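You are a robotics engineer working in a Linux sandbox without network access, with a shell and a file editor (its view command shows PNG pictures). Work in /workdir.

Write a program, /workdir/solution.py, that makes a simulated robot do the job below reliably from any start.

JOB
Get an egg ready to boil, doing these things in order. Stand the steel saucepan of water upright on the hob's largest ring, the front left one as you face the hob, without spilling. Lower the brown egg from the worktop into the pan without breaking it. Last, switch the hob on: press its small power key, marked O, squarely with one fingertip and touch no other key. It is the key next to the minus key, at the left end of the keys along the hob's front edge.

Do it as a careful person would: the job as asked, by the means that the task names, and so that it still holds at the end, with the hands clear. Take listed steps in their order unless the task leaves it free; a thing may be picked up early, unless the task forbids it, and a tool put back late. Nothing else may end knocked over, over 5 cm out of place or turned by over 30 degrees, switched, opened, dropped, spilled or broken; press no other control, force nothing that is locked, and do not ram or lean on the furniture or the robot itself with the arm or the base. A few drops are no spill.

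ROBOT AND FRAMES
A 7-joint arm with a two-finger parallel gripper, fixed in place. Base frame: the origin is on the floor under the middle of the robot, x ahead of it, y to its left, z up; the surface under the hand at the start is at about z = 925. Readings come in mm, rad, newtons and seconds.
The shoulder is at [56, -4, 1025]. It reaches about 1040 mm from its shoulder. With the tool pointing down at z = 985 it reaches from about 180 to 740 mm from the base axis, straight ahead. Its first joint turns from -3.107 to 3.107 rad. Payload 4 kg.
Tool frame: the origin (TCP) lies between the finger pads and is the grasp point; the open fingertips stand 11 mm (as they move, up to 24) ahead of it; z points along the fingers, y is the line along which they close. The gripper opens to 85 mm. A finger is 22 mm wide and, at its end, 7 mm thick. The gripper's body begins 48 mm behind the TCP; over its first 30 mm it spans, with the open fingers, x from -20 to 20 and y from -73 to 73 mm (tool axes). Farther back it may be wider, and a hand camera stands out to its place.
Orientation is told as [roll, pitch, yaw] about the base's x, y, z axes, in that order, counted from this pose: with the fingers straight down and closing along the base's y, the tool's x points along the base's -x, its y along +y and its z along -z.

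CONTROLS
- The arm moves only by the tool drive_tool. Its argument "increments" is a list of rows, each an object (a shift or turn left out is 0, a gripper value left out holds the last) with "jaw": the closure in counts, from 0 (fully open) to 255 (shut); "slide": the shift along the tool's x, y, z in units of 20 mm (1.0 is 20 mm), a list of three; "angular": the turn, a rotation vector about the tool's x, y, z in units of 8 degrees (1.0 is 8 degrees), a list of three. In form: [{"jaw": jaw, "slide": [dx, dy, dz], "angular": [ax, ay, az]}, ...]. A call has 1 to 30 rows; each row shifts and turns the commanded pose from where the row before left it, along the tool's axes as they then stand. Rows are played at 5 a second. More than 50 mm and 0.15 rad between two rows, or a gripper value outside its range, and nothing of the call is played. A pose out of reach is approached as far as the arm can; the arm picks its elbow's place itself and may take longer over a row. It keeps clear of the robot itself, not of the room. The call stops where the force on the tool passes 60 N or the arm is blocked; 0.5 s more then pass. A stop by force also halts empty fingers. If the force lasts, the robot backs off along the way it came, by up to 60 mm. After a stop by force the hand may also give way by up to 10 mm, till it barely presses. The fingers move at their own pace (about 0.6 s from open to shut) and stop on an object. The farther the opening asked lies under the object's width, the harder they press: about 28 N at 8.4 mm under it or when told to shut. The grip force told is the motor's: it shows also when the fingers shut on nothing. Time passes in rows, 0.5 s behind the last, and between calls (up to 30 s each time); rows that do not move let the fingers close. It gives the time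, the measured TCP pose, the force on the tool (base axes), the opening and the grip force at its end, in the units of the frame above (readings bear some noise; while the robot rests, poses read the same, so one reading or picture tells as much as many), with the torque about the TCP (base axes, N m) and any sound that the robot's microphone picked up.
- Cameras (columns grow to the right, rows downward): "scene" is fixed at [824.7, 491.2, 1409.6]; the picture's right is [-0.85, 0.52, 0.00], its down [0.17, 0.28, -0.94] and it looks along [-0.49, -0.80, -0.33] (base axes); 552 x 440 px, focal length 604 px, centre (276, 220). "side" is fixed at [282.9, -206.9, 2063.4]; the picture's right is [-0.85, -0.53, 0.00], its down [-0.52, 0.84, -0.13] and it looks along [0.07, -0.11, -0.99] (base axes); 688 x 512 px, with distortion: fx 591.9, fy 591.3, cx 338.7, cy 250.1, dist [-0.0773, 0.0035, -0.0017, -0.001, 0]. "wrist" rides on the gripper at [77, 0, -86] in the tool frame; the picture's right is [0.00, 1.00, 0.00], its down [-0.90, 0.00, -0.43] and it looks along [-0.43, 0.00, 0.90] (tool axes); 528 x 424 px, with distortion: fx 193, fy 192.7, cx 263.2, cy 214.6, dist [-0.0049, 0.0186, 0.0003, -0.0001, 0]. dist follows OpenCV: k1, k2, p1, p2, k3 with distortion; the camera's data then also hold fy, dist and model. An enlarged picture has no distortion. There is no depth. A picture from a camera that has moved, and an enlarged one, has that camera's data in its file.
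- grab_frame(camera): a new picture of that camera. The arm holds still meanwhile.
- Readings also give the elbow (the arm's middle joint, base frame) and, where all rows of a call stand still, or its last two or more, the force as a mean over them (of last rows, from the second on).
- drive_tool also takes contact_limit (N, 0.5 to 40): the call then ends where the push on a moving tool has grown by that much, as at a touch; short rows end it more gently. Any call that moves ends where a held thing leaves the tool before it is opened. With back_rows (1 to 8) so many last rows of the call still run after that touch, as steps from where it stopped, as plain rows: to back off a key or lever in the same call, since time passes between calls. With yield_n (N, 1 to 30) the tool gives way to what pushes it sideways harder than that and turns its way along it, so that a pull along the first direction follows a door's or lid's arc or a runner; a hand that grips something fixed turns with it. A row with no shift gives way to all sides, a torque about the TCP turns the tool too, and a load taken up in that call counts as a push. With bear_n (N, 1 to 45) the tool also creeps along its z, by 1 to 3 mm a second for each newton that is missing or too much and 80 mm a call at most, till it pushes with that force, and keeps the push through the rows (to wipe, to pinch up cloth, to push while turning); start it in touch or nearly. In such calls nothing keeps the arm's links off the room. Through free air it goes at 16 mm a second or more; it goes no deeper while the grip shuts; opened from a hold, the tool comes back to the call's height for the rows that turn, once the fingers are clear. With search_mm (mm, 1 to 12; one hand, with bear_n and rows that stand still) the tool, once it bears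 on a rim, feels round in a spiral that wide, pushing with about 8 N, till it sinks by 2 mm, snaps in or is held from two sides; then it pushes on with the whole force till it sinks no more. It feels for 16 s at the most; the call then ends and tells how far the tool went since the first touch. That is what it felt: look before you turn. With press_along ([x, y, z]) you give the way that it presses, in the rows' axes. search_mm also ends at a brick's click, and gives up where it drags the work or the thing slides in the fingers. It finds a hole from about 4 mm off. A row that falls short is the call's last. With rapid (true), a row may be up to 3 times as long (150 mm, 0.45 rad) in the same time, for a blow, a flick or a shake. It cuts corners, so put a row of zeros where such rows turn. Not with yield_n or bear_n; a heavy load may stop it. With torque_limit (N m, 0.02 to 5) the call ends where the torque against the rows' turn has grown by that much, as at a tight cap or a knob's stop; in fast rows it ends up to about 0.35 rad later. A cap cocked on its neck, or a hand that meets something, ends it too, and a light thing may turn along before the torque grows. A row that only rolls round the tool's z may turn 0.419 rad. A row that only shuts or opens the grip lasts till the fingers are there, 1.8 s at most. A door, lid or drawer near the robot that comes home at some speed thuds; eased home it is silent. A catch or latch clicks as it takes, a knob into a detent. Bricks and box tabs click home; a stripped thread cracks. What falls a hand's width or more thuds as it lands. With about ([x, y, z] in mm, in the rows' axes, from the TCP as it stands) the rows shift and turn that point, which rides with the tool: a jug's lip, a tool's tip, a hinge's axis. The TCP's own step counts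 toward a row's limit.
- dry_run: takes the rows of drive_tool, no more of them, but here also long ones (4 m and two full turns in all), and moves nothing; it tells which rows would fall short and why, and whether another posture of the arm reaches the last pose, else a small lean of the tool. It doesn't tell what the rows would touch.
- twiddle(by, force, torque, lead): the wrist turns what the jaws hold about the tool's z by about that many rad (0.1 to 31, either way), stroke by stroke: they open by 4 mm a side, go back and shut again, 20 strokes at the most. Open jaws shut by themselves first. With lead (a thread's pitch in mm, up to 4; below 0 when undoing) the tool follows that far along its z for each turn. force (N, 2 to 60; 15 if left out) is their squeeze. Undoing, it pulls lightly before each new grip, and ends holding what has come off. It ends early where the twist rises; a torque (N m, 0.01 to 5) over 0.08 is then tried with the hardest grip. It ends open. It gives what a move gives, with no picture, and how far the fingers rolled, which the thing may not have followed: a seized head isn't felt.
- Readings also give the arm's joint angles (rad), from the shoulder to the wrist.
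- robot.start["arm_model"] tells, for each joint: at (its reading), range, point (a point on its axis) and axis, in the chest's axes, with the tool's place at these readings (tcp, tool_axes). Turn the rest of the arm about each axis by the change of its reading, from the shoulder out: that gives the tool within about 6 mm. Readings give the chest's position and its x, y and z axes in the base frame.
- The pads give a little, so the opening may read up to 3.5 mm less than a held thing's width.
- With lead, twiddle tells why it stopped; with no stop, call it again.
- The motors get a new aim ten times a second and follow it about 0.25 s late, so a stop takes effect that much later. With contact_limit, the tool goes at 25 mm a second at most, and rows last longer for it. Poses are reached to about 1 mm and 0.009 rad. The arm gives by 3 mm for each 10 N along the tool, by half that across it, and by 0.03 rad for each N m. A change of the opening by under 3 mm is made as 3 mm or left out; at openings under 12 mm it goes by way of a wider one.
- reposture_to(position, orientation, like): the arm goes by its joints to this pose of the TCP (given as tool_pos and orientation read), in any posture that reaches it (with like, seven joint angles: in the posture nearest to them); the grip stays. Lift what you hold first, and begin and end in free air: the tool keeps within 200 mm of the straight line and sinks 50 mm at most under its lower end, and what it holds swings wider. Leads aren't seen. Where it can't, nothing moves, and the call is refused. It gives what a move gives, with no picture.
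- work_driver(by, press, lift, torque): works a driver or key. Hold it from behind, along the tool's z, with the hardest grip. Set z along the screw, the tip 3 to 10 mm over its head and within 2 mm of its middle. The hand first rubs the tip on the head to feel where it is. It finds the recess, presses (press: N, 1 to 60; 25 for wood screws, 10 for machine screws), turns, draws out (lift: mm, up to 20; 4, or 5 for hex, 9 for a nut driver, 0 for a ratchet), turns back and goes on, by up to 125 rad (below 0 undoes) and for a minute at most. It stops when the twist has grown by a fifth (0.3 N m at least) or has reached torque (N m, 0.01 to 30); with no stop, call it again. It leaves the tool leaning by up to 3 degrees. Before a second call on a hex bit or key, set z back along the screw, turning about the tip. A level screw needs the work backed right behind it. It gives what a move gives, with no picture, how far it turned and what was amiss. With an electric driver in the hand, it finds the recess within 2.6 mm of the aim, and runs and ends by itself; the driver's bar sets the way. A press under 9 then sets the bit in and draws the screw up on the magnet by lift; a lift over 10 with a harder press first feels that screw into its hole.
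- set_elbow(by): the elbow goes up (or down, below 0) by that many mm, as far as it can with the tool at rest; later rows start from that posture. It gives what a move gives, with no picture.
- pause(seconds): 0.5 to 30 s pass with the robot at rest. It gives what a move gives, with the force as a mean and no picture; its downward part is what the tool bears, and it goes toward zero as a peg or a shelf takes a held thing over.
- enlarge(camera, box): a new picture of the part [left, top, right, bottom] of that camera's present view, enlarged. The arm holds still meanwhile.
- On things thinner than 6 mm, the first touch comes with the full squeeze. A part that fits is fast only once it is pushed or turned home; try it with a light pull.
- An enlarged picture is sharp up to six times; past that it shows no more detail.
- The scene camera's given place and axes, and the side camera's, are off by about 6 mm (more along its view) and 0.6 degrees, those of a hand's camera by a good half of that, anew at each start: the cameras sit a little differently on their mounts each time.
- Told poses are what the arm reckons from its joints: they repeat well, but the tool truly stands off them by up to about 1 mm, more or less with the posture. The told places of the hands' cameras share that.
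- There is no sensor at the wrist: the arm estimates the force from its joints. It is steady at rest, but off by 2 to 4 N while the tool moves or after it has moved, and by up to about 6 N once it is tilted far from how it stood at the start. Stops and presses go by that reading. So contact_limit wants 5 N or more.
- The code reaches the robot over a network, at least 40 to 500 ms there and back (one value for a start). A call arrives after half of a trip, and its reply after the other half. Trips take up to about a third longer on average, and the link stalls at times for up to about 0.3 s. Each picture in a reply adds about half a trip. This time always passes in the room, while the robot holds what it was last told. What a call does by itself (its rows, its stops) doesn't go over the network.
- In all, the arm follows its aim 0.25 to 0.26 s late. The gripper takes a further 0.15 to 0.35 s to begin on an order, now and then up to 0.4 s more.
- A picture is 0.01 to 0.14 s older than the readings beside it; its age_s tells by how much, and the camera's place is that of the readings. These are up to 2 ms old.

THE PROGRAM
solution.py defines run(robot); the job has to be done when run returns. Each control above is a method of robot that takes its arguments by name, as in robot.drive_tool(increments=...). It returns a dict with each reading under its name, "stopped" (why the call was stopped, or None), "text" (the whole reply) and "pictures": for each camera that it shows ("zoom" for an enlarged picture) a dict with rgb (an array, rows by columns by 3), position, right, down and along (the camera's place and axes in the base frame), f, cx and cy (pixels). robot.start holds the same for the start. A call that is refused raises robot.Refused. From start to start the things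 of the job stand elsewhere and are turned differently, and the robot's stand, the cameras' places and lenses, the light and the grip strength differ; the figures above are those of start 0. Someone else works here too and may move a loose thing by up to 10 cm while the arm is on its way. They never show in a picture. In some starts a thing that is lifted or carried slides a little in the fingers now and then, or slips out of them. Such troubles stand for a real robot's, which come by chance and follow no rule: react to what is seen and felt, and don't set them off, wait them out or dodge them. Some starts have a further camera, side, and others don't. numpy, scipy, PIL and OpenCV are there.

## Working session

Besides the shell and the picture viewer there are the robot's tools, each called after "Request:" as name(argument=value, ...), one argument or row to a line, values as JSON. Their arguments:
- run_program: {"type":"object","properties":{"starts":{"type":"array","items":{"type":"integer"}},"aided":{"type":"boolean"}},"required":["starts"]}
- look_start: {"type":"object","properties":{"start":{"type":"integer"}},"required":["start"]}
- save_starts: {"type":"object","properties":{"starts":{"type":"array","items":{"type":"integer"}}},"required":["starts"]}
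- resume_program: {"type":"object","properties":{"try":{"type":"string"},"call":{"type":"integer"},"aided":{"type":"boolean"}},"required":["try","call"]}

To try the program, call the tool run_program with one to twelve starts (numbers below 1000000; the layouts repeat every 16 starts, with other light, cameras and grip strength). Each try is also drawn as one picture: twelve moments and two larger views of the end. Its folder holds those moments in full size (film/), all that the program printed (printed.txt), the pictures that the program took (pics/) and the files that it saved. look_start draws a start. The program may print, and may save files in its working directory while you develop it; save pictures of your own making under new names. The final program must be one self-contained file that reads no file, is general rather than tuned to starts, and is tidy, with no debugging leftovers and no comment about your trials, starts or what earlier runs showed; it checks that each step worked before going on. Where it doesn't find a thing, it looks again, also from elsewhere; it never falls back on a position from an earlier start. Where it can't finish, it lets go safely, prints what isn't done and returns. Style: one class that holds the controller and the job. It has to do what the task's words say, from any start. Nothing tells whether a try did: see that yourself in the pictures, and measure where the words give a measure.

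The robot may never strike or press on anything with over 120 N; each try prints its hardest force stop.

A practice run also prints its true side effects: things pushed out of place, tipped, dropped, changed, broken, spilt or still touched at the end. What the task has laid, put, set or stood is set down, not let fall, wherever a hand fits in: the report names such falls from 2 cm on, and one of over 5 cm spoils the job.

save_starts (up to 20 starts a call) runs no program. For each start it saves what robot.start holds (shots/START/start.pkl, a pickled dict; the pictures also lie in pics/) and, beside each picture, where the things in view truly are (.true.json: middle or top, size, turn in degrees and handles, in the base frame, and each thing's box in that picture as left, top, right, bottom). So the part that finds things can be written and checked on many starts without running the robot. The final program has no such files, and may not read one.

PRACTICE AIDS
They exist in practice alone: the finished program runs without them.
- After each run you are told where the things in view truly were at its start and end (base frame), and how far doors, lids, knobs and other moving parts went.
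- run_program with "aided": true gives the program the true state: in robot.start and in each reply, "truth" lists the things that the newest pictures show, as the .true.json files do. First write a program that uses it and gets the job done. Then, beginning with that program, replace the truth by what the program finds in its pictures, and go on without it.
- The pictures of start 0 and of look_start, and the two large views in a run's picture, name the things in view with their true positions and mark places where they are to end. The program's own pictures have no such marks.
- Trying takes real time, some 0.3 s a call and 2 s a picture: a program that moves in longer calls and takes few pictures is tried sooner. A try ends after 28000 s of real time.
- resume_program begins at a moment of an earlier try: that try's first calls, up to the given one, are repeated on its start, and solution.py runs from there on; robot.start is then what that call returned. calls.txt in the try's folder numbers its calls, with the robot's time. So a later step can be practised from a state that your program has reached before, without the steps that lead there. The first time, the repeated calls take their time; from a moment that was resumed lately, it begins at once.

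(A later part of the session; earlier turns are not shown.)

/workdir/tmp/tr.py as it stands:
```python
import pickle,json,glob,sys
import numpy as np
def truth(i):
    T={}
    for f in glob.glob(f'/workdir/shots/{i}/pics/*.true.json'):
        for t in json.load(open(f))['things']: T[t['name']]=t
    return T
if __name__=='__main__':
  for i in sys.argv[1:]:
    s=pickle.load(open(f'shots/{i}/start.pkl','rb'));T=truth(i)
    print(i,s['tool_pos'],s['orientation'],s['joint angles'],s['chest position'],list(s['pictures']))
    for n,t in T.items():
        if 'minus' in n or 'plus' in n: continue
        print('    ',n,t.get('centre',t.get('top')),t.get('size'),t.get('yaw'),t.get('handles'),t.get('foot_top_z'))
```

View /workdir/tmp/sheet_scene1.png

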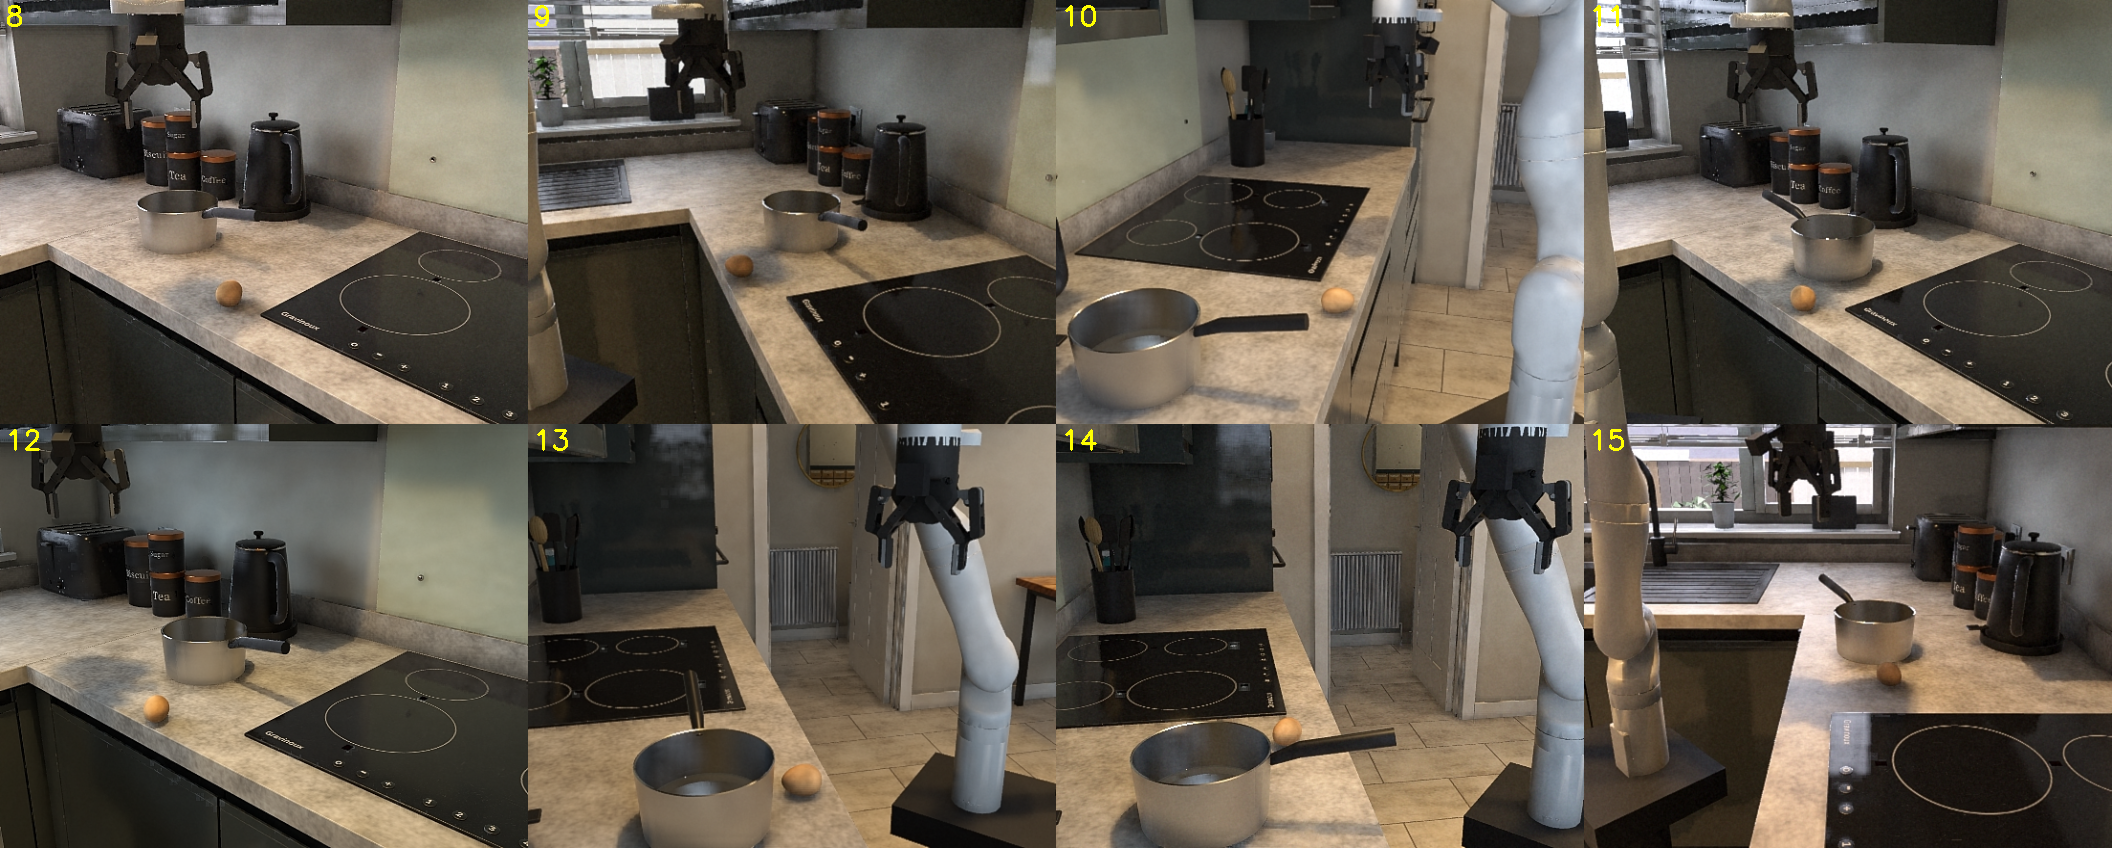

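```bash
cd /workdir; python3 tmp/tr.py 16 17 1000 5001 77778 | head -40
cat > tmp/lib.py <<'E'
import numpy as np, cv2, pickle
from scipy.spatial.transform import Rotation as Rot
R0=np.diag([-1.,1,-1])
def Rz(a): return Rot.from_euler('z',a).as_matrix()
def down(yaw,lean=0.):
    # tool x points along heading yaw
    return Rz(yaw+np.pi)@R0@Rot.from_euler('y',lean).as_matrix()
class B:
    def __init__(s,robot):
        s.r=robot; s.last=robot.start; s.n=0
        s.T={}
        s.note(robot.start)
    def note(s,r):
        if 'tool_pos' in r: s.last=r
        t=r.get('truth')
        if t:
            if isinstance(t,dict): t=t.get('things',t)
            for x in t: s.T[x['name']]=x
        return r
    def pose(s):
        return np.array(s.last['tool_pos']),Rot.from_euler('xyz',s.last['orientation']).as_matrix()@R0
    def rows(s,p,R,step=30,ang=0.12,jaw=None):
        p0,Rr=s.pose()
        rv=Rot.from_matrix(Rr.T@R).as_rotvec()
        n=max(1,int(np.ceil(max(np.linalg.norm(p-p0)/step,np.linalg.norm(rv)/ang))))
        out=[]
        for i in range(n):
            Ri=Rr@Rot.from_rotvec(rv*i/n).as_matrix()
            row={'slide':list(map(float,Ri.T@(p-p0)/n/20)),'angular':list(map(float,rv/n/np.radians(8)))}
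            if jaw is not None: row['jaw']=jaw
            out.append(row)
        return out
    def go(s,p,R=None,step=30,ang=0.12,jaw=None,**kw):
        if R is None: R=s.pose()[1]
        rows=s.rows(np.array(p,float),R,step,ang,jaw)
        for i in range(0,len(rows),30):
            r=s.note(s.r.drive_tool(increments=rows[i:i+30],**kw))
            if r['stopped']: break
        s.say('go',np.round(p,1))
        return r
    def say(s,*a):
        r=s.last
        print(*a,'->',{k:r.get(k) for k in ['t','tool_pos','orientation','ft_force','moment','opening','grip_force','joint angles','stopped']})
    def jaw(s,j,n=5):
        r=s.note(s.r.drive_tool(increments=[{'jaw':j}]*n)); s.say('jaw',j); return r
    def save(s,name,pic):
        pickle.dump(dict(pic=pic,T=s.T,last={k:v for k,v in s.last.items() if k!='pictures'}),open(name+'.pkl','wb'))
        cv2.imwrite(name+'.png',pic['rgb'][:,:,::-1])
    def grab(s,cam,name):
        r=s.note(s.r.grab_frame(camera=cam)); p=r['pictures'][cam]; s.save(name,p); return p
    def zoom(s,cam,box,name):
        r=s.note(s.r.enlarge(camera=cam,box=[int(b) for b in box])); p=r['pictures']['zoom']; s.save(name,p); return p
def proj(c,P):
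    P=np.asarray(P,float)-c['position']
    x,y,z=P@c['right'],P@c['down'],P@c['along']
    x=x/z;y=y/z
    if 'dist' in c:
        k1,k2,p1,p2,k3=c['dist'];r2=x*x+y*y;g=1+k1*r2+k2*r2*r2+k3*r2**3
        x,y=x*g+2*p1*x*y+p2*(r2+2*x*x),y*g+p1*(r2+2*y*y)+2*p2*x*y
    return np.stack([c['cx']+c['f']*x,c['cy']+c.get('fy',c['f'])*y],-1)
E
cat > tmp/e1.py <<'E'
def run(robot):
    b=B(robot)
    print(robot.start.keys()); print(robot.start['truth'])
    T=b.T
    h=np.array(T['saucepan']['handles'][0]); yaw=np.radians(T['saucepan']['yaw']); d=np.array([np.cos(yaw),np.sin(yaw),0])
    c=np.array(T['saucepan']['centre'])-76*d
    sc=robot.start['pictures']['scene']
    u=proj(sc,c+70*d)
    p=b.zoom('scene',[u[0]-110,u[1]-85,u[0]+110,u[1]+85],'z_pan')
    print({k:(v if k!='rgb' else v.shape) for k,v in p.items()})
    r=b.go([h[0],h[1],1150],down(yaw))
    print(r['text'],r.keys(), r['pictures'].keys())
    b.grab('wrist','w1')
    p=b.zoom('wrist',[132,106,396,318],'w1z')
    print({k:(v if k!='rgb' else v.shape) for k,v in p.items()})
    g=c+d*135; g[2]=1022
    b.go(g)
    b.grab('wrist','w2')
    b.jaw(255)
    b.grab('wrist','w3')
    u=proj(sc,c+70*d+[0,0,60])
    b.zoom('scene',[u[0]-140,u[1]-110,u[0]+140,u[1]+110],'z_g0')
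    for k in range(5):
        b.go(b.pose()[0]+[0,0,8],step=4)
        b.note(robot.pause(seconds=0.5)); b.say('pause')
        b.zoom('scene',[u[0]-140,u[1]-110,u[0]+140,u[1]+110],'z_g%d'%(k+1))
        print(b.T['saucepan'])
    b.note(robot.pause(seconds=5)); b.say('pause')
    b.grab('wrist','w4');print(b.T['saucepan'])
    b.go(g,step=4,contact_limit=20)
    b.jaw(0)
    b.go(g+[0,0,100])
E
cat tmp/lib.py tmp/e1.py > solution.py
```

```text
16 [73.8, -369.6, 1237.9] [0.0, 0.002, -0.002] [-1.299, 0.176, 0.323, 1.047, -0.058, 1.927, -1.546] [-0.0, -0.1, 1024.8] ['scene', 'wrist', 'side']
     saucepan [629.0, -240.0, 986.0] [322.0, 170.0, 122.0] 40.0 [[707.0, -174.0, 1029.0]] [925.0, 1047.0]
     hob front left ring [290.0, -647.0, 931.0] [168.0, 168.0] -135.0 None None
     egg [396.0, -236.0, 945.0] [55.0, 41.0, 41.0] 176.0 None [925.0, 966.0]
     hob power key [158.0, -540.0, 931.0] None None [[158.0, -540.0, 933.0]] None
     hob one zone key [60.0, -639.0, 931.0] None None [[60.0, -639.0, 933.0]] None
     hob two zone key [31.0, -668.0, 931.0] None None [[31.0, -668.0, 933.0]] None
17 [366.5, -85.4, 1238.2] [0.0, 0.0, 0.0] [0.19, 0.042, 0.504, 1.201, -0.021, 1.904, -2.834] [0.0, 0.1, 1024.8] ['scene', 'wrist', 'side']
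     saucepan [525.0, -420.0, 986.0] [322.0, 170.0, 122.0] -135.0 [[453.0, -492.0, 1029.0]] [925.0, 1047.0]
     hob front left ring [325.0, -682.0, 931.0] [168.0, 168.0] -135.0 None None
     egg [447.0, -290.0, 945.0] [55.0, 41.0, 41.0] 14.0 None [925.0, 966.0]
     hob power key [194.0, -576.0, 931.0] None None [[194.0, -576.0, 933.0]] None
1000 [204.0, -316.6, 1259.8] [-0.004, -0.002, 0.0] [-0.85, 0.14, 0.387, 1.019, -0.058, 1.99, -1.93] [-0.1, 0.1, 1024.9] ['scene', 'wrist', 'side']
     saucepan [540.0, -295.0, 986.0] [322.0, 170.0, 122.0] -135.0 [[467.0, -367.0, 1029.0]] [925.0, 1047.0]
     hob front left ring [290.0, -647.0, 931.0] [168.0, 168.0] -135.0 None None
     egg [306.0, -358.0, 945.0] [55.0, 41.0, 41.0] -22.0 None [925.0, 966.0]
     hob power key [158.0, -540.0, 931.0] None None [[158.0, -540.0, 933.0]] None
5001 [197.1, -320.5, 1238.3] [0.0, 0.0, 0.004] [-0.922, 0.12, 0.307, 1.112, -0.038, 1.913, -1.923] [0.0, -0.0, 1024.7] ['scene', 'wrist', 'side']
     saucepan [469.0, -379.0, 986.0] [322.0, 170.0, 122.0] -128.0 [[406.0, -459.0, 1029.0]] [925.0, 1047.0]
     hob front left ring [290.0, -647.0, 931.0] [168.0, 168.0] -135.0 None None
     egg [305.0, -285.0, 945.0] [55.0, 41.0, 41.0] 99.0 None [925.0, 966.0]
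     hob power key [158.0, -540.0, 931.0] None None [[158.0, -540.0, 933.0]] None
77778 [238.7, -291.2, 1238.4] [0.0, 0.0, 0.0] [-0.709, 0.103, 0.379, 1.134, -0.04, 1.911, -2.07] [0.1, 0.2, 1024.9] ['scene', 'wrist', 'side']
     saucepan [493.0, -341.0, 986.0] [322.0, 170.0, 122.0] -135.0 [[421.0, -414.0, 1029.0]] [925.0, 1047.0]
     hob front left ring [290.0, -647.0, 931.0] [168.0, 168.0] -135.0 None None
     egg [297.0, -365.0, 945.0] [55.0, 41.0, 41.0] -141.0 None [925.0, 966.0]
     hob power key [158.0, -540.0, 931.0] None None [[158.0, -540.0, 933.0]] None
```

Request:
run_program(
  starts=[10],
  aided=true,
)

```text
start 10: the program ran to its end; ended at 33 s after 29 calls; force stops 0; side effects: none; picture: runs/003_start10/film.png
truly, at the start (base frame, mm): saucepan middle [526.0, -206.0, 986.0], turned 137.0 degrees; hob front left ring top [255.0, -612.0, 931.0], turned -135.0 degrees; egg middle [253.0, -267.0, 945.0], turned 151.0 degrees; hob power key middle [123.0, -505.0, 931.0], slid to -0.0 (shut 0.0, open 2.0); hob minus key middle [95.0, -533.0, 931.0], slid to -0.0 (shut 0.0, open 2.0); hob plus key middle [67.0, -561.0, 931.0], slid to -0.0 (shut 0.0, open 2.0); hob one zone key middle [24.0, -604.0, 931.0], slid to -0.0 (shut 0.0, open 2.0); hob two zone key middle [-4.0, -632.0, 931.0], slid to -0.0 (shut 0.0, open 2.0); hob three zone key middle [-32.0, -660.0, 931.0], slid to -0.0 (shut 0.0, open 2.0)
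truly, at the end (base frame, mm): saucepan middle [526.0, -206.0, 986.0], turned 137.0 degrees; hob front left ring top [255.0, -612.0, 931.0], turned -135.0 degrees; egg middle [253.0, -267.0, 945.0], turned 151.0 degrees; hob power key middle [123.0, -505.0, 931.0], slid to -0.0 (shut 0.0, open 2.0); kettle switch middle [678.0, -350.0, 963.0], turned to 0.0 degrees (shut 0.0, open 14.0); kettle middle [733.0, -432.0, 1039.0], turned -160.0 degrees; kettle base middle [763.0, -421.0, 936.0], turned -160.0 degrees; coffee canister lid middle [891.0, -276.0, 1034.0], turned -135.0 degrees; coffee canister middle [891.0, -276.0, 977.0], turned -110.0 degrees
truly, parts that move: hob power key slides from 0 (shut) to 2 (open) mm: -0 at the start, -0 to -0 on the way, -0 at the end; hob minus key slides from 0 (shut) to 2 (open) mm: -0 at the start, -0 to -0 on the way, -0 at the end; hob plus key slides from 0 (shut) to 2 (open) mm: -0 at the start, -0 to -0 on the way, -0 at the end; hob one zone key slides from 0 (shut) to 2 (open) mm: -0 at the start, -0 to -0 on the way, -0 at the end; hob two zone key slides from 0 (shut) to 2 (open) mm: -0 at the start, -0 to -0 on the way, -0 at the end; hob three zone key slides from 0 (shut) to 2 (open) mm: -0 at the start, -0 to -0 on the way, -0 at the end; kettle switch turns from 0 (shut) to 14 (open) degrees: 0 at the start, 0 to 0 on the way, 0 at the end
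3.7], 'orientation': [0.0, 0.005, -0.75], 'ft_force': [0.1, -2.3, -6.1], 'moment': [0.65, 0.31, 0.11], 'opening': 20.8, 'grip_force': 41.4, 'joint angles': [0.398, 0.642, 1.426, 1.426, -0.635, 1.606, -2.922], 'stopped': None}
{'name': 'saucepan', 'centre': [521.0, -202.0, 1009.0], 'size': [322.0, 170.0, 122.0], 'yaw': 137.0, 'tilt': 9, 'foot_top_z': [922.0, 1096.0], 'handles': [[453.0, -138.0, 1067.0]]}
go [ 482.7 -165.4 1061.7] -> {'t': 19.3, 'tool_pos': [483.0, -165.5, 1061.6], 'orientation': [0.002, 0.005, -0.75], 'ft_force': [0.5, 0.3, -5.6], 'moment': [0.26, 0.28, 0.38], 'opening': 20.8, 'grip_force': 41.0, 'joint angles': [0.393, 0.637, 1.428, 1.405, -0.63, 1.625, -2.929], 'stopped': None}
pause -> {'t': 20.4, 'tool_pos': [482.9, -165.4, 1061.7], 'orientation': [0.0, 0.003, -0.75], 'ft_force': [0.8, -0.2, -5.9], 'moment': [0.3, 0.33, 0.38], 'opening': 20.8, 'grip_force': 42.1, 'joint angles': [0.394, 0.635, 1.428, 1.405, -0.628, 1.623, -2.929], 'stopped': None}
{'name': 'saucepan', 'centre': [520.0, -201.0, 1015.0], 'size': [322.0, 170.0, 122.0], 'yaw': 137.0, 'tilt': 12, 'foot_top_z': [921.0, 1108.0], 'handles': [[454.0, -139.0, 1077.0]]}
pause -> {'t': 26.0, 'tool_pos': [482.9, -165.4, 1061.7], 'orientation': [0.0, 0.003, -0.75], 'ft_force': [0.9, -0.3, -5.8], 'moment': [0.3, 0.32, 0.37], 'opening': 20.8, 'grip_force': 41.4, 'joint angles': [0.396, 0.635, 1.428, 1.405, -0.628, 1.623, -2.929], 'stopped': None}
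{'name': 'saucepan', 'centre': [520.0, -201.0, 1015.0], 'size': [322.0, 170.0, 122.0], 'yaw': 137.0, 'tilt': 12, 'foot_top_z': [921.0, 1108.0], 'handles': [[454.0, -139.0, 1077.0]]}
go [ 482.9 -165.8 1022. ] -> {'t': 28.6, 'tool_pos': [482.6, -165.3, 1023.6], 'orientation': [0.002, -0.012, -0.75], 'ft_force': [-1.8, 1.8, 1.2], 'moment': [-0.14, -0.13, 0.16], 'opening': 20.8, 'grip_force': 41.8, 'joint angles': [0.421, 0.661, 1.419, 1.518, -0.658, 1.508, -2.894], 'stopped': None}
jaw 0 -> {'t': 31.2, 'tool_pos': [482.8, -165.4, 1023.6], 'orientation': [0.002, -0.014, -0.75], 'ft_force': [0.8, -0.1, 1.5], 'moment': [0.03, 0.23, 0.05], 'opening': 85.2, 'grip_force': 0.0, 'joint angles': [0.421, 0.66, 1.417, 1.518, -0.658, 1.506, -2.894], 'stopped': None}
go [ 482.9 -165.8 1122. ] -> {'t': 32.7, 'tool_pos': [484.0, -166.6, 1120.8], 'orientation': [-0.002, 0.004, -0.75], 'ft_force': [1.6, 0.1, 0.4], 'moment': [0.0, 0.31, 0.02], 'opening': 85.2, 'grip_force': 0.1, 'joint angles': [0.351, 0.593, 1.422, 1.225, -0.599, 1.777, -2.986], 'stopped': None}
```

```bash
cd /workdir/runs/003_start10; ls . pics; cat printed.txt | cut -c1-420 | head -50; cat calls.txt | cut -c1-200
```

```text
.:
calls.txt
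film
film.png
pics
printed.txt
solution.py
w1.pkl
w1.png
w1z.pkl
w1z.png
w2.pkl
w2.png
w3.pkl
w3.png
w4.pkl
w4.png
z_g0.pkl
z_g0.png
z_g1.pkl
z_g1.png
z_g2.pkl
z_g2.png
z_g3.pkl
z_g3.png
z_g4.pkl
z_g4.png
z_g5.pkl
z_g5.png
z_pan.pkl
z_pan.png

pics:
000_scene.json
000_scene.png
000_side.json
000_side.png
000_wrist.json
000_wrist.png
001_zoom.json
001_zoom.png
004_wrist.json
004_wrist.png
005_zoom.json
005_zoom.png
007_wrist.json
007_wrist.png
009_wrist.json
009_wrist.png
010_zoom.json
010_zoom.png
014_zoom.json
014_zoom.png
017_zoom.json
017_zoom.png
021_zoom.json
021_zoom.png
024_zoom.json
024_zoom.png
027_zoom.json
027_zoom.png
030_wrist.json
030_wrist.png
dict_keys(['stopped', 'text', 't', 'tool_pos', 'orientation', 'ft_force', 'moment', 'opening', 'grip_force', 'joint angles', 'elbow', 'chest position', 'chest axes', 'truth', 'pictures', 'arm_model'])
[{'name': 'saucepan', 'centre': [526.0, -206.0, 986.0], 'size': [322.0, 170.0, 122.0], 'yaw': 137.0, 'tilt': 0, 'foot_top_z': [925.0, 1047.0], 'handles': [[452.0, -136.0, 1029.0]]}, {'name': 'hob front left ring', 'top': [255.0, -612.0, 931.0], 'size': [168.0, 168.0], 'yaw': -135.0}, {'name': 'egg', 'centre': [253.0, -267.0, 945.0], 'size': [55.0, 41.0, 41.0], 'yaw': 151.0, 'tilt': 0, 'foot_top_z': [925.0, 966.0]}, {
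{'position': array([ 731.3,  448.5, 1405.8]), 'right': array([-0.8568,  0.5157,  0.    ]), 'down': array([ 0.1747,  0.2903, -0.9408]), 'along': array([-0.4852, -0.8061, -0.3389]), 'f': 1516.6, 'cx': 607.2, 'cy': -111.2, 'age_s': 0.088, 'rgb': (440, 552, 3)}
go [ 452. -136. 1150.] -> {'t': 5.2, 'tool_pos': [452.2, -135.4, 1150.1], 'orientation': [-0.005, 0.002, -0.75], 'ft_force': [0.2, -2.1, 1.9], 'moment': [0.2, 0.11, 0.0], 'opening': 85.2, 'grip_force': 0.0, 'joint angles': [0.506, 0.483, 1.464, 1.269, -0.489, 1.791, -3.061], 'stopped': None}
t: 5.2
tool_pos: [452.2, -135.4, 1150.1]
orientation: [-0.005, 0.002, -0.75]
ft_force: [0.2, -2.1, 1.9]
moment: [0.2, 0.11, 0.0]
opening: 85.2
grip_force: 0.0
joint angles: [0.506, 0.483, 1.464, 1.269, -0.489, 1.791, -3.061]
elbow: [240.9, 87.7, 1394.0]
joints allow a turn about the tool's z of: [0.175, -6.283]
chest position: [-0.0, -0.0, 1024.9]
chest axes: [[1.0, 0.0001, 0.0], [-0.0001, 1.0, 0.0], [0.0, 0.0, 1.0]] dict_keys(['stopped', 'text', 't', 'tool_pos', 'orientation', 'ft_force', 'moment', 'opening', 'grip_force', 'joint angles', 'elbow', "joints allow a turn about the tool's z of", 'chest position', 'chest axes', 'truth', 'pictures']) dict_keys([])
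{'position': array([ 395.1,  -84.3, 1237.3]), 'right': array([ 0.6832,  0.7303, -0.0033]), 'down': array([ 0.6611, -0.6166,  0.4276]), 'along': array([ 0.3102, -0.2943, -0.904 ]), 'f': 386.3, 'cx': 262.3, 'cy': 217.7, 'age_s': 0.069, 'rgb': (425, 528, 3)}
go [ 482.9 -165.8 1022. ] -> {'t': 7.0, 'tool_pos': [482.8, -165.9, 1021.8], 'orientation': [-0.002, 0.003, -0.75], 'ft_force': [0.8, -0.6, 1.4], 'moment': [0.19, 0.25, -0.06], 'opening': 85.2, 'grip_force': 0.1, 'joint angles': [0.405, 0.674, 1.414, 1.503, -0.661, 1.529, -2.892], 'stopped': None}
jaw 255 -> {'t': 9.5, 'tool_pos': [483.0, -165.7, 1021.9], 'orientation': [-0.002, 0.002, -0.75], 'ft_force': [0.6, -0.3, 1.2], 'moment': [0.15, 0.18, -0.06], 'opening': 20.8, 'grip_force': 42.0, 'joint angles': [0.405, 0.674, 1.414, 1.504, -0.661, 1.527, -2.892], 'stopped': None}
go [ 483.  -165.7 1029.9] -> {'t': 10.8, 'tool_pos': [482.7, -165.7, 1027.2], 'orientation': [-0.003, 0.012, -0.75], 'ft_force': [1.4, -0.3, -5.9], 'moment': [0.21, 0.51, 0.05], 'opening': 20.8, 'grip_force': 41.5, 'joint angles': [0.394, 0.672, 1.41, 1.482, -0.656, 1.553, -2.899], 'stopped': None}
pause -> {'t': 11.9, 'tool_pos': [482.8, -165.7, 1027.3], 'orientation': [-0.003, 0.012, -0.753], 'ft_force': [1.1, -0.2, -5.8], 'moment': [0.2, 0.53, 0.04], 'opening': 20.8, 'grip_force': 41.9, 'joint angles': [0.394, 0.672, 1.41, 1.482, -0.656, 1.553, -2.899], 'stopped': None}
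{'name': 'saucepan', 'centre': [525.0, -206.0, 990.0], 'size': [322.0, 170.0, 122.0], 'yaw': 137.0, 'tilt': 2, 'foot_top_z': [924.0, 1056.0], 'handles': [[452.0, -137.0, 1035.0]]}
go [ 482.8 -165.7 1035.3] -> {'t': 13.1, 'tool_pos': [482.6, -165.5, 1038.2], 'orientation': [-0.003, 0.012, -0.749], 'ft_force': [1.2, -1.1, -5.5], 'moment': [0.28, 0.46, 0.13], 'opening': 20.8, 'grip_force': 41.9, 'joint angles': [0.394, 0.661, 1.415, 1.457, -0.646, 1.578, -2.908], 'stopped': None}
pause -> {'t': 14.1, 'tool_pos': [482.8, -165.6, 1038.4], 'orientation': [0.0, 0.005, -0.75], 'ft_force': [-0.2, -0.7, -4.5], 'moment': [0.42, 0.53, 0.16], 'opening': 20.8, 'grip_force': 41.5, 'joint angles': [0.4, 0.658, 1.419, 1.464, -0.648, 1.569, -2.906], 'stopped': None}
{'name': 'saucepan', 'centre': [524.0, -204.0, 998.0], 'size': [322.0, 170.0, 122.0], 'yaw': 137.0, 'tilt': 5, 'foot_top_z': [923.0, 1073.0], 'handles': [[452.0, -137.0, 1049.0]]}
go [ 482.8 -165.6 1046.4] -> {'t': 15.1, 'tool_pos': [483.0, -165.4, 1045.5], 'orientation': [0.002, 0.004, -0.749], 'ft_force': [1.2, -2.1, -6.6], 'moment': [0.38, 0.22, 0.22], 'opening': 20.8, 'grip_force': 41.3, 'joint angles': [0.4, 0.649, 1.422, 1.447, -0.642, 1.585, -2.913], 'stopped': None}
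pause -> {'t': 16.2, 'tool_pos': [483.1, -165.2, 1045.4], 'orientation': [0.0, 0.004, -0.749], 'ft_force': [1.1, -1.9, -6.2], 'moment': [0.34, 0.18, 0.22], 'opening': 20.8, 'grip_force': 41.4, 'joint angles': [0.401, 0.649, 1.422, 1.447, -0.642, 1.583, -2.913], 'stopped': None}
{'name': 'saucepan', 'centre': [523.0, -203.0, 1003.0], 'size': [322.0, 170.0, 122.0], 'yaw': 137.0, 'tilt': 7, 'foot_top_z': [922.0, 1084.0], 'handles': [[453.0, -137.0, 1057.0]]}
go [ 483.1 -165.2 1053.4] -> {'t': 17.2, 'tool_pos': [482.7, -165.5, 1053.8], 'orientation': [0.0, 0.005, -0.75], 'ft_force': [0.2, -2.5, -6.8], 'moment': [0.69, 0.34, 0.11], 'opening': 20.8, 'grip_force': 41.9, 'joint angles': [0.398, 0.644, 1.424, 1.426, -0.635, 1.606, -2.922], 'stopped': None}
pause -> {'t': 18.3, 'tool_pos': [482.7, -165.4, 1053.7], 'orientation': [0.0, 0.005, -0.75], 'ft_force': [0.1, -2.3, -6.1], 'moment': [0.65, 0.31, 0.11], 'opening': 20.8, 'grip_force': 41.4, 'joint angles': [0.398, 0.642, 1.426, 1.426, -0.635, 1.606, -2.922], 'stopped': None}
{'name': 'saucepan', 'centre': [521.0, -202.0, 1009.0], 'size': [322.0, 170.0, 122.0], 'yaw': 137.0, 'tilt': 9, 'foot_top_z': [922.0, 1096.0], 'handles': [[453.0, -138.0, 1067.0]]}
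go [ 482.7 -165.4 1061.7] -> {'t': 19.3, 'tool_pos': [483.0, -165.5, 1061.6], 'orientation': [0.002, 0.005, -0.75], 'ft_force': [0.5, 0.3, -5.6], 'moment': [0.26, 0.28, 0.38], 'opening': 20.8, 'grip_force': 41.0, 'joint angles': [0.393, 0.637, 1.428, 1.405, -0.63, 1.625, -2.929], 'stopped': None}
pause -> {'t': 20.4, 'tool_pos': [482.9, -165.4, 1061.7], 'orientation': [0.0, 0.003, -0.75], 'ft_force': [0.8, -0.2, -5.9], 'moment': [0.3, 0.33, 0.38], 'opening': 20.8, 'grip_force': 42.1, 'joint angles': [0.394, 0.635, 1.428, 1.405, -0.628, 1.623, -2.929], 'stopped': None}
{'name': 'saucepan', 'centre': [520.0, -201.0, 1015.0], 'size': [322.0, 170.0, 122.0], 'yaw': 137.0, 'tilt': 12, 'foot_top_z': [921.0, 1108.0], 'handles': [[454.0, -139.0, 1077.0]]}
pause -> {'t': 26.0, 'tool_pos': [482.9, -165.4, 1061.7], 'orientation': [0.0, 0.003, -0.75], 'ft_force': [0.9, -0.3, -5.8], 'moment': [0.3, 0.32, 0.37], 'opening': 20.8, 'grip_force': 41.4, 'joint angles': [0.396, 0.635, 1.428, 1.405, -0.628, 1.623, -2.929], 'stopped': None}
{'name': 'saucepan', 'centre': [520.0, -201.0, 1015.0], 'size': [322.0, 170.0, 122.0], 'yaw': 137.0, 'tilt': 12, 'foot_top_z': [921.0, 1108.0], 'handles': [[454.0, -139.0, 1077.0]]}
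go [ 482.9 -165.8 1022. ] -> {'t': 28.6, 'tool_pos': [482.6, -165.3, 1023.6], 'orientation': [0.002, -0.012, -0.75], 'ft_force': [-1.8, 1.8, 1.2], 'moment': [-0.14, -0.13, 0.16], 'opening': 20.8, 'grip_force': 41.8, 'joint angles': [0.421, 0.661, 1.419, 1.518, -0.658, 1.508, -2.894], 'stopped': None}
jaw 0 -> {'t': 31.2, 'tool_pos': [482.8, -165.4, 1023.6], 'orientation': [0.002, -0.014, -0.75], 'ft_force': [0.8, -0.1, 1.5], 'moment': [0.03, 0.23, 0.05], 'opening': 85.2, 'grip_force': 0.0, 'joint angles': [0.421, 0.66, 1.417, 1.518, -0.658, 1.506, -2.894], 'stopped': None}
go [ 482.9 -165.8 1122. ] -> {'t': 32.7, 'tool_pos': [484.0, -166.6, 1120.8], 'orientation': [-0.002, 0.004, -0.75], 'ft_force': [1.6, 0.1, 0.4], 'moment': [0.0, 0.31, 0.02], 'opening': 85.2, 'grip_force': 0.1, 'joint angles': [0.351, 0.593, 1.422, 1.225, -0.599, 1.777, -2.986], 'stopped': None}
1 0.1 s enlarge
2 5.2 s drive_tool
3 5.2 s grab_frame
4 5.3 s enlarge
5 7.0 s drive_tool
6 7.1 s grab_frame
7 9.5 s drive_tool
8 9.5 s grab_frame
9 9.6 s enlarge
10 10.8 s drive_tool
11 11.9 s pause
12 11.9 s enlarge
13 13.1 s drive_tool
14 14.1 s pause
15 14.1 s enlarge
16 15.1 s drive_tool
17 16.2 s pause
18 16.2 s enlarge
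19 17.2 s drive_tool
20 18.3 s pause
21 18.3 s enlarge
22 19.3 s drive_tool
23 20.4 s pause
24 20.4 s enlarge
25 26.0 s pause
26 26.1 s grab_frame
27 28.6 s drive_tool
28 31.2 s drive_tool
29 32.7 s drive_tool
```

View /workdir/runs/003_start10/film.png

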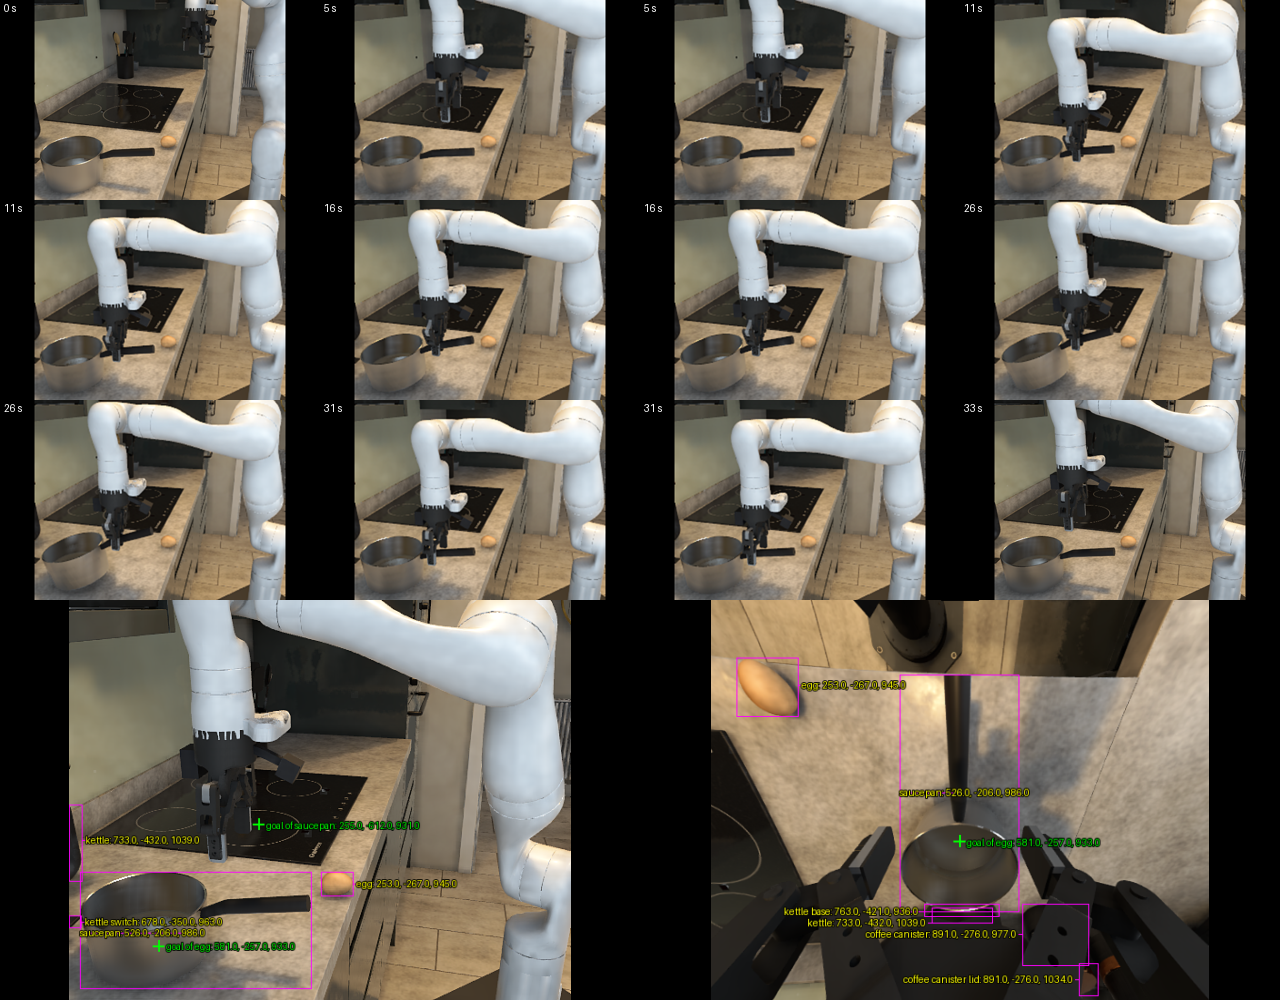

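```bash
cd /workdir/runs/003_start10; python3 -c "
import cv2,numpy as np
ims=[cv2.resize(cv2.imread(n+'.png'),(690,550)) for n in ['z_pan','w1','w2','w3','z_g0','z_g5']]
cv2.imwrite('/workdir/tmp/a.png',np.vstack([np.hstack(ims[:3]),np.hstack(ims[3:])]))"
```

```text
(no output)
```

View /workdir/tmp/a.png

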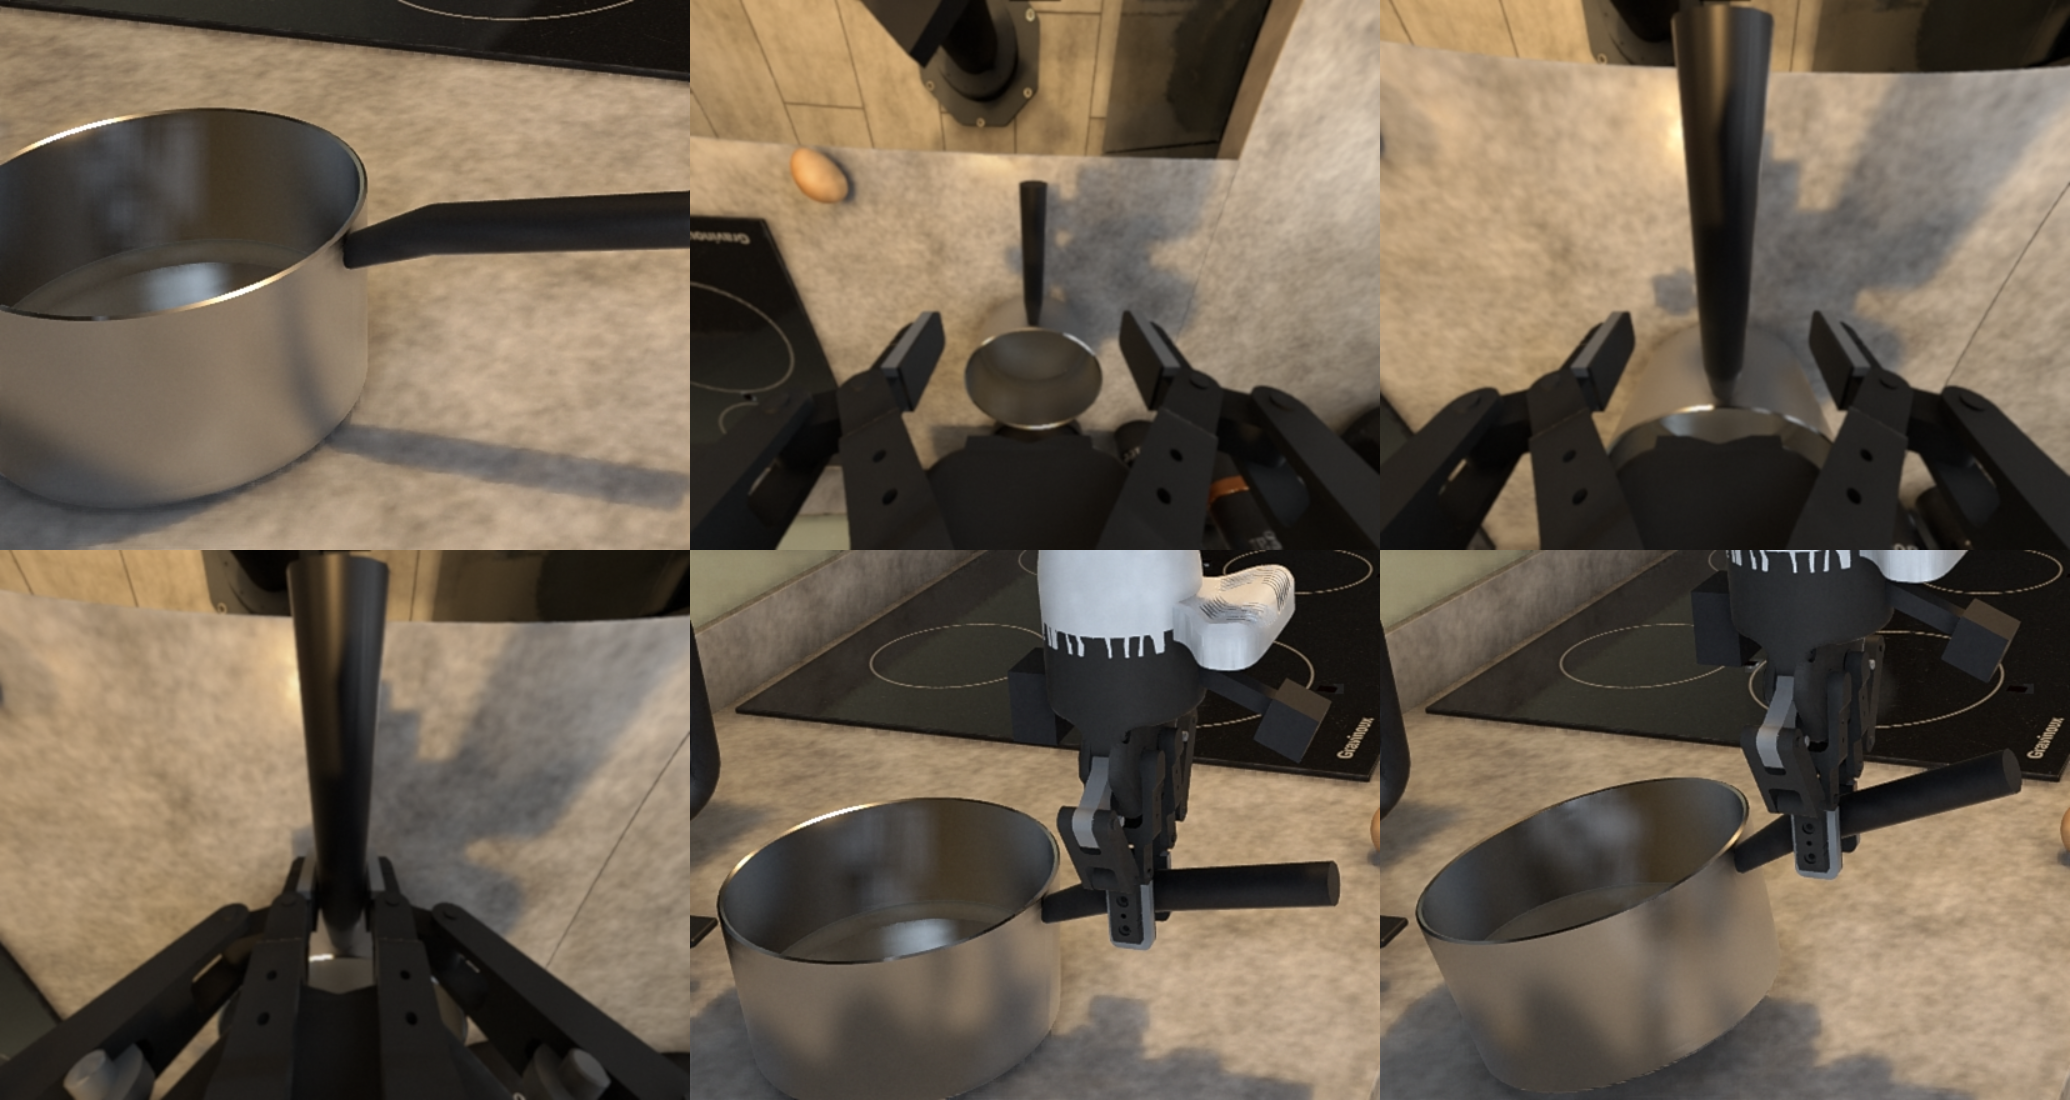

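```bash
cd /workdir; cat > tmp/o1.py <<'E'
import sys; sys.path.insert(0,'/workdir/tmp')
from lib import *
from tr import truth
for i in range(16):
    T=truth(i); o=np.array(T['hob front left ring']['top'][:2]); U=np.array([[-1,-1],[1,-1]])/2**.5
    y=np.radians(T['saucepan']['yaw']); c=np.array(T['saucepan']['centre'][:2])-76*np.array([np.cos(y),np.sin(y)])
    print(i,'base',np.round(U@(-o)),'pan',np.round(U@(c-o)),'r',round(np.hypot(*c)),'handle',(T['saucepan']['yaw']+135+180)%360-180,'egg',np.round(U@(T['egg']['centre'][:2]-o)),(T['egg']['yaw']+135)%180)
o=np.array([255,-612])
for n,p in dict(switch=[678,-350],kettle=[733,-432],base=[763,-421],coffee=[891,-276]).items(): print(n,np.round(U@(p-o)))
ims=[]
for n in ['z_pan','w1z','z_g0']:
    d=pickle.load(open(f'runs/003_start10/{n}.pkl','rb'));c=d['pic'];im=cv2.resize(c['rgb'][:,:,::-1],None,fx=1.3,fy=1.3)
    a=np.linspace(0,6.283,60)
    for z,r in [(1015,85),(925,80)]:
        for u in proj(c,np.c_[581.3+r*np.cos(a),-257.5+r*np.sin(a),a*0+z]): cv2.circle(im,(int(u[0]*1.3),int(u[1]*1.3)),1,(0,255,0),-1)
    ims.append(im[:550])
cv2.imwrite('tmp/a.png',np.hstack(ims))
E
python3 tmp/o1.py
cat > tmp/e2.py <<'E'
def run(robot):
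    b=B(robot)
    T=b.T
    yaw=np.radians(T['saucepan']['yaw']); d=np.array([np.cos(yaw),np.sin(yaw),0])
    c=np.array(T['saucepan']['centre'])-76*d
    sc=robot.start['pictures']['scene']
    az=yaw+np.pi/2; e=np.array([np.cos(az),np.sin(az),0])
    g=c+e*83
    b.go([g[0],g[1],1100],down(yaw),jaw=130)
    u=proj(sc,c+30*e+[0,0,50])
    box=[u[0]-140,u[1]-110,u[0]+140,u[1]+110]
    for z in [1003,990]:
        g[2]=z
        b.go(g,contact_limit=15)
        b.jaw(255)
        b.grab('wrist','w%d'%z)
        b.zoom('scene',box,'z%d_0'%z)
        for k in range(4):
            b.go(b.pose()[0]+[0,0,10],step=4)
            b.zoom('scene',box,'z%d_%d'%(z,k+1))
            print(b.T['saucepan'])
        b.note(robot.pause(seconds=10)); b.say('pause')
        b.grab('wrist','w%d_up'%z);print(b.T['saucepan'])
        b.go(g,step=4,contact_limit=20)
        b.jaw(130)
        b.go(g+[0,0,60])
E
cat tmp/lib.py tmp/e2.py > solution.py
```

```text
0 base [-252. -663.] pan [-452.  -55.] r 640 handle 175.0 egg [-366. -216.] 131.0
1 base [-252. -712.] pan [-403.  -44.] r 685 handle 0.0 egg [-363. -191.] 149.0
2 base [-252. -663.] pan [-436.  -73.] r 618 handle 0.0 egg [-204. -194.] 174.0
3 base [-302. -663.] pan [-274.  -52.] r 611 handle 171.0 egg [-225. -245.] 168.0
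4 base [-303. -713.] pan [-391.  -53.] r 666 handle 172.0 egg [-282. -214.] 157.0
5 base [-203. -663.] pan [-449.  -24.] r 684 handle -11.0 egg [-302. -230.] 19.0
6 base [-252. -663.] pan [-447. -161.] r 538 handle 95.0 egg [-243. -206.] 169.0
7 base [-252. -663.] pan [-488.  -73.] r 635 handle 0.0 egg [-256. -232.] 168.0
8 base [-252. -663.] pan [-502.  -72.] r 641 handle 0.0 egg [-216. -193.] 113.0
9 base [-252. -663.] pan [-392.  -72.] r 607 handle 7.0 egg [-267. -245.] 54.0
10 base [-252. -613.] pan [-481.  -20.] r 636 handle -88.0 egg [-243. -245.] 106.0
11 base [-252. -613.] pan [-313.  -87.] r 530 handle -176.0 egg [-203. -241.] 165.0
12 base [-252. -613.] pan [-397.  -47.] r 585 handle -7.0 egg [-294. -250.] 131.0
13 base [-203. -663.] pan [-486.  -93.] r 636 handle 1.0 egg [-442. -226.] 85.0
14 base [-202. -713.] pan [-443.  -62.] r 694 handle -101.0 egg [-258. -182.] 141.0
15 base [-253. -612.] pan [-437. -108.] r 536 handle -150.0 egg [-269.  -88.] 28.0
switch [-484.  114.]
kettle [-465.  211.]
base [-494.  224.]
coffee [-687.  212.]
```

Request:
run_program(
  starts=[10],
  aided=true,
)

```text
start 10: the program crashed; ended at 10 s after 5 calls; force stops 0; side effects: none; picture: runs/004_start10/film.png
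truly, at the start (base frame, mm): saucepan middle [526.0, -206.0, 986.0], turned 137.0 degrees; hob front left ring top [255.0, -612.0, 931.0], turned -135.0 degrees; egg middle [253.0, -267.0, 945.0], turned 151.0 degrees; hob power key middle [123.0, -505.0, 931.0], slid to -0.0 (shut 0.0, open 2.0); hob minus key middle [95.0, -533.0, 931.0], slid to -0.0 (shut 0.0, open 2.0); hob plus key middle [67.0, -561.0, 931.0], slid to -0.0 (shut 0.0, open 2.0); hob one zone key middle [24.0, -604.0, 931.0], slid to -0.0 (shut 0.0, open 2.0); hob two zone key middle [-4.0, -632.0, 931.0], slid to -0.0 (shut 0.0, open 2.0); hob three zone key middle [-32.0, -660.0, 931.0], slid to -0.0 (shut 0.0, open 2.0)
truly, at the end (base frame, mm): saucepan middle [526.0, -206.0, 986.0], turned 137.0 degrees; hob front left ring top [255.0, -612.0, 931.0], turned -135.0 degrees; egg middle [253.0, -267.0, 945.0], turned 151.0 degrees; hob power key middle [123.0, -505.0, 931.0], slid to -0.0 (shut 0.0, open 2.0); kettle switch middle [678.0, -350.0, 963.0], turned to 0.0 degrees (shut 0.0, open 14.0); kettle middle [733.0, -432.0, 1039.0], turned -160.0 degrees; kettle base middle [763.0, -421.0, 936.0], turned -160.0 degrees; coffee canister lid middle [891.0, -276.0, 1034.0], turned -135.0 degrees; coffee canister middle [891.0, -276.0, 977.0], turned -110.0 degrees
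truly, parts that move: hob power key slides from 0 (shut) to 2 (open) mm: -0 at the start, -0 to -0 on the way, -0 at the end; hob minus key slides from 0 (shut) to 2 (open) mm: -0 at the start, -0 to -0 on the way, -0 at the end; hob plus key slides from 0 (shut) to 2 (open) mm: -0 at the start, -0 to -0 on the way, -0 at the end; hob one zone key slides from 0 (shut) to 2 (open) mm: -0 at the start, -0 to -0 on the way, -0 at the end; hob two zone key slides from 0 (shut) to 2 (open) mm: -0 at the start, -0 to -0 on the way, -0 at the end; hob three zone key slides from 0 (shut) to 2 (open) mm: -0 at the start, -0 to -0 on the way, -0 at the end; kettle switch turns from 0 (shut) to 14 (open) degrees: 0 at the start, 0 to 0 on the way, 0 at the end
go [ 525.  -318.5 1100. ] -> {'t': 4.0, 'tool_pos': [509.0, -319.1, 1105.1], 'orientation': [0.0, 0.005, -0.731], 'ft_force': [-0.2, -0.4, 1.0], 'moment': [-0.03, 0.07, 0.28], 'opening': 41.6, 'grip_force': 0.0, 'joint angles': [-0.389, 0.635, 0.569, 0.829, -0.33, 1.752, -3.068], 'stopped': 'stopped in row 16: the arm was blocked; the commanded pose is now the measured one'}
go [ 525.  -318.5 1003. ] -> {'t': 8.1, 'tool_pos': [510.1, -309.6, 1054.8], 'orientation': [0.007, -0.015, -0.728], 'ft_force': [0.4, 0.0, 1.7], 'moment': [0.14, 0.16, -0.01], 'opening': 41.6, 'grip_force': 0.1, 'joint angles': [-0.326, 0.599, 0.571, 1.065, -0.318, 1.541, -3.051], 'stopped': 'stopped in row 3: the arm was blocked (hand on something outside); the commanded pose is now the measured one'}
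jaw 255 -> {'t': 10.2, 'tool_pos': [510.0, -309.6, 1055.1], 'orientation': [0.007, -0.015, -0.728], 'ft_force': [0.4, 0.0, 1.5], 'moment': [0.14, 0.15, -0.01], 'opening': 0.0, 'grip_force': 33.0, 'joint angles': [-0.326, 0.599, 0.571, 1.065, -0.318, 1.543, -3.051], 'stopped': None}
Traceback (most recent call last):
  File "solution.py", line 77, in run
    b.zoom('scene',box,'z%d_0'%z)
    ~~~~~~^^^^^^^^^^^^^^^^^^^^^^^
  File "solution.py", line 52, in zoom
    r=s.note(s.r.enlarge(camera=cam,box=[int(b) for b in box])); p=r['pictures']['zoom']; s.save(name,p); return p
             ~~~~~~~~~~~^^^^^^^^^^^^^^^^^^^^^^^^^^^^^^^^^^^^^^
Refused: -38 is not a number from 0 to 552
```

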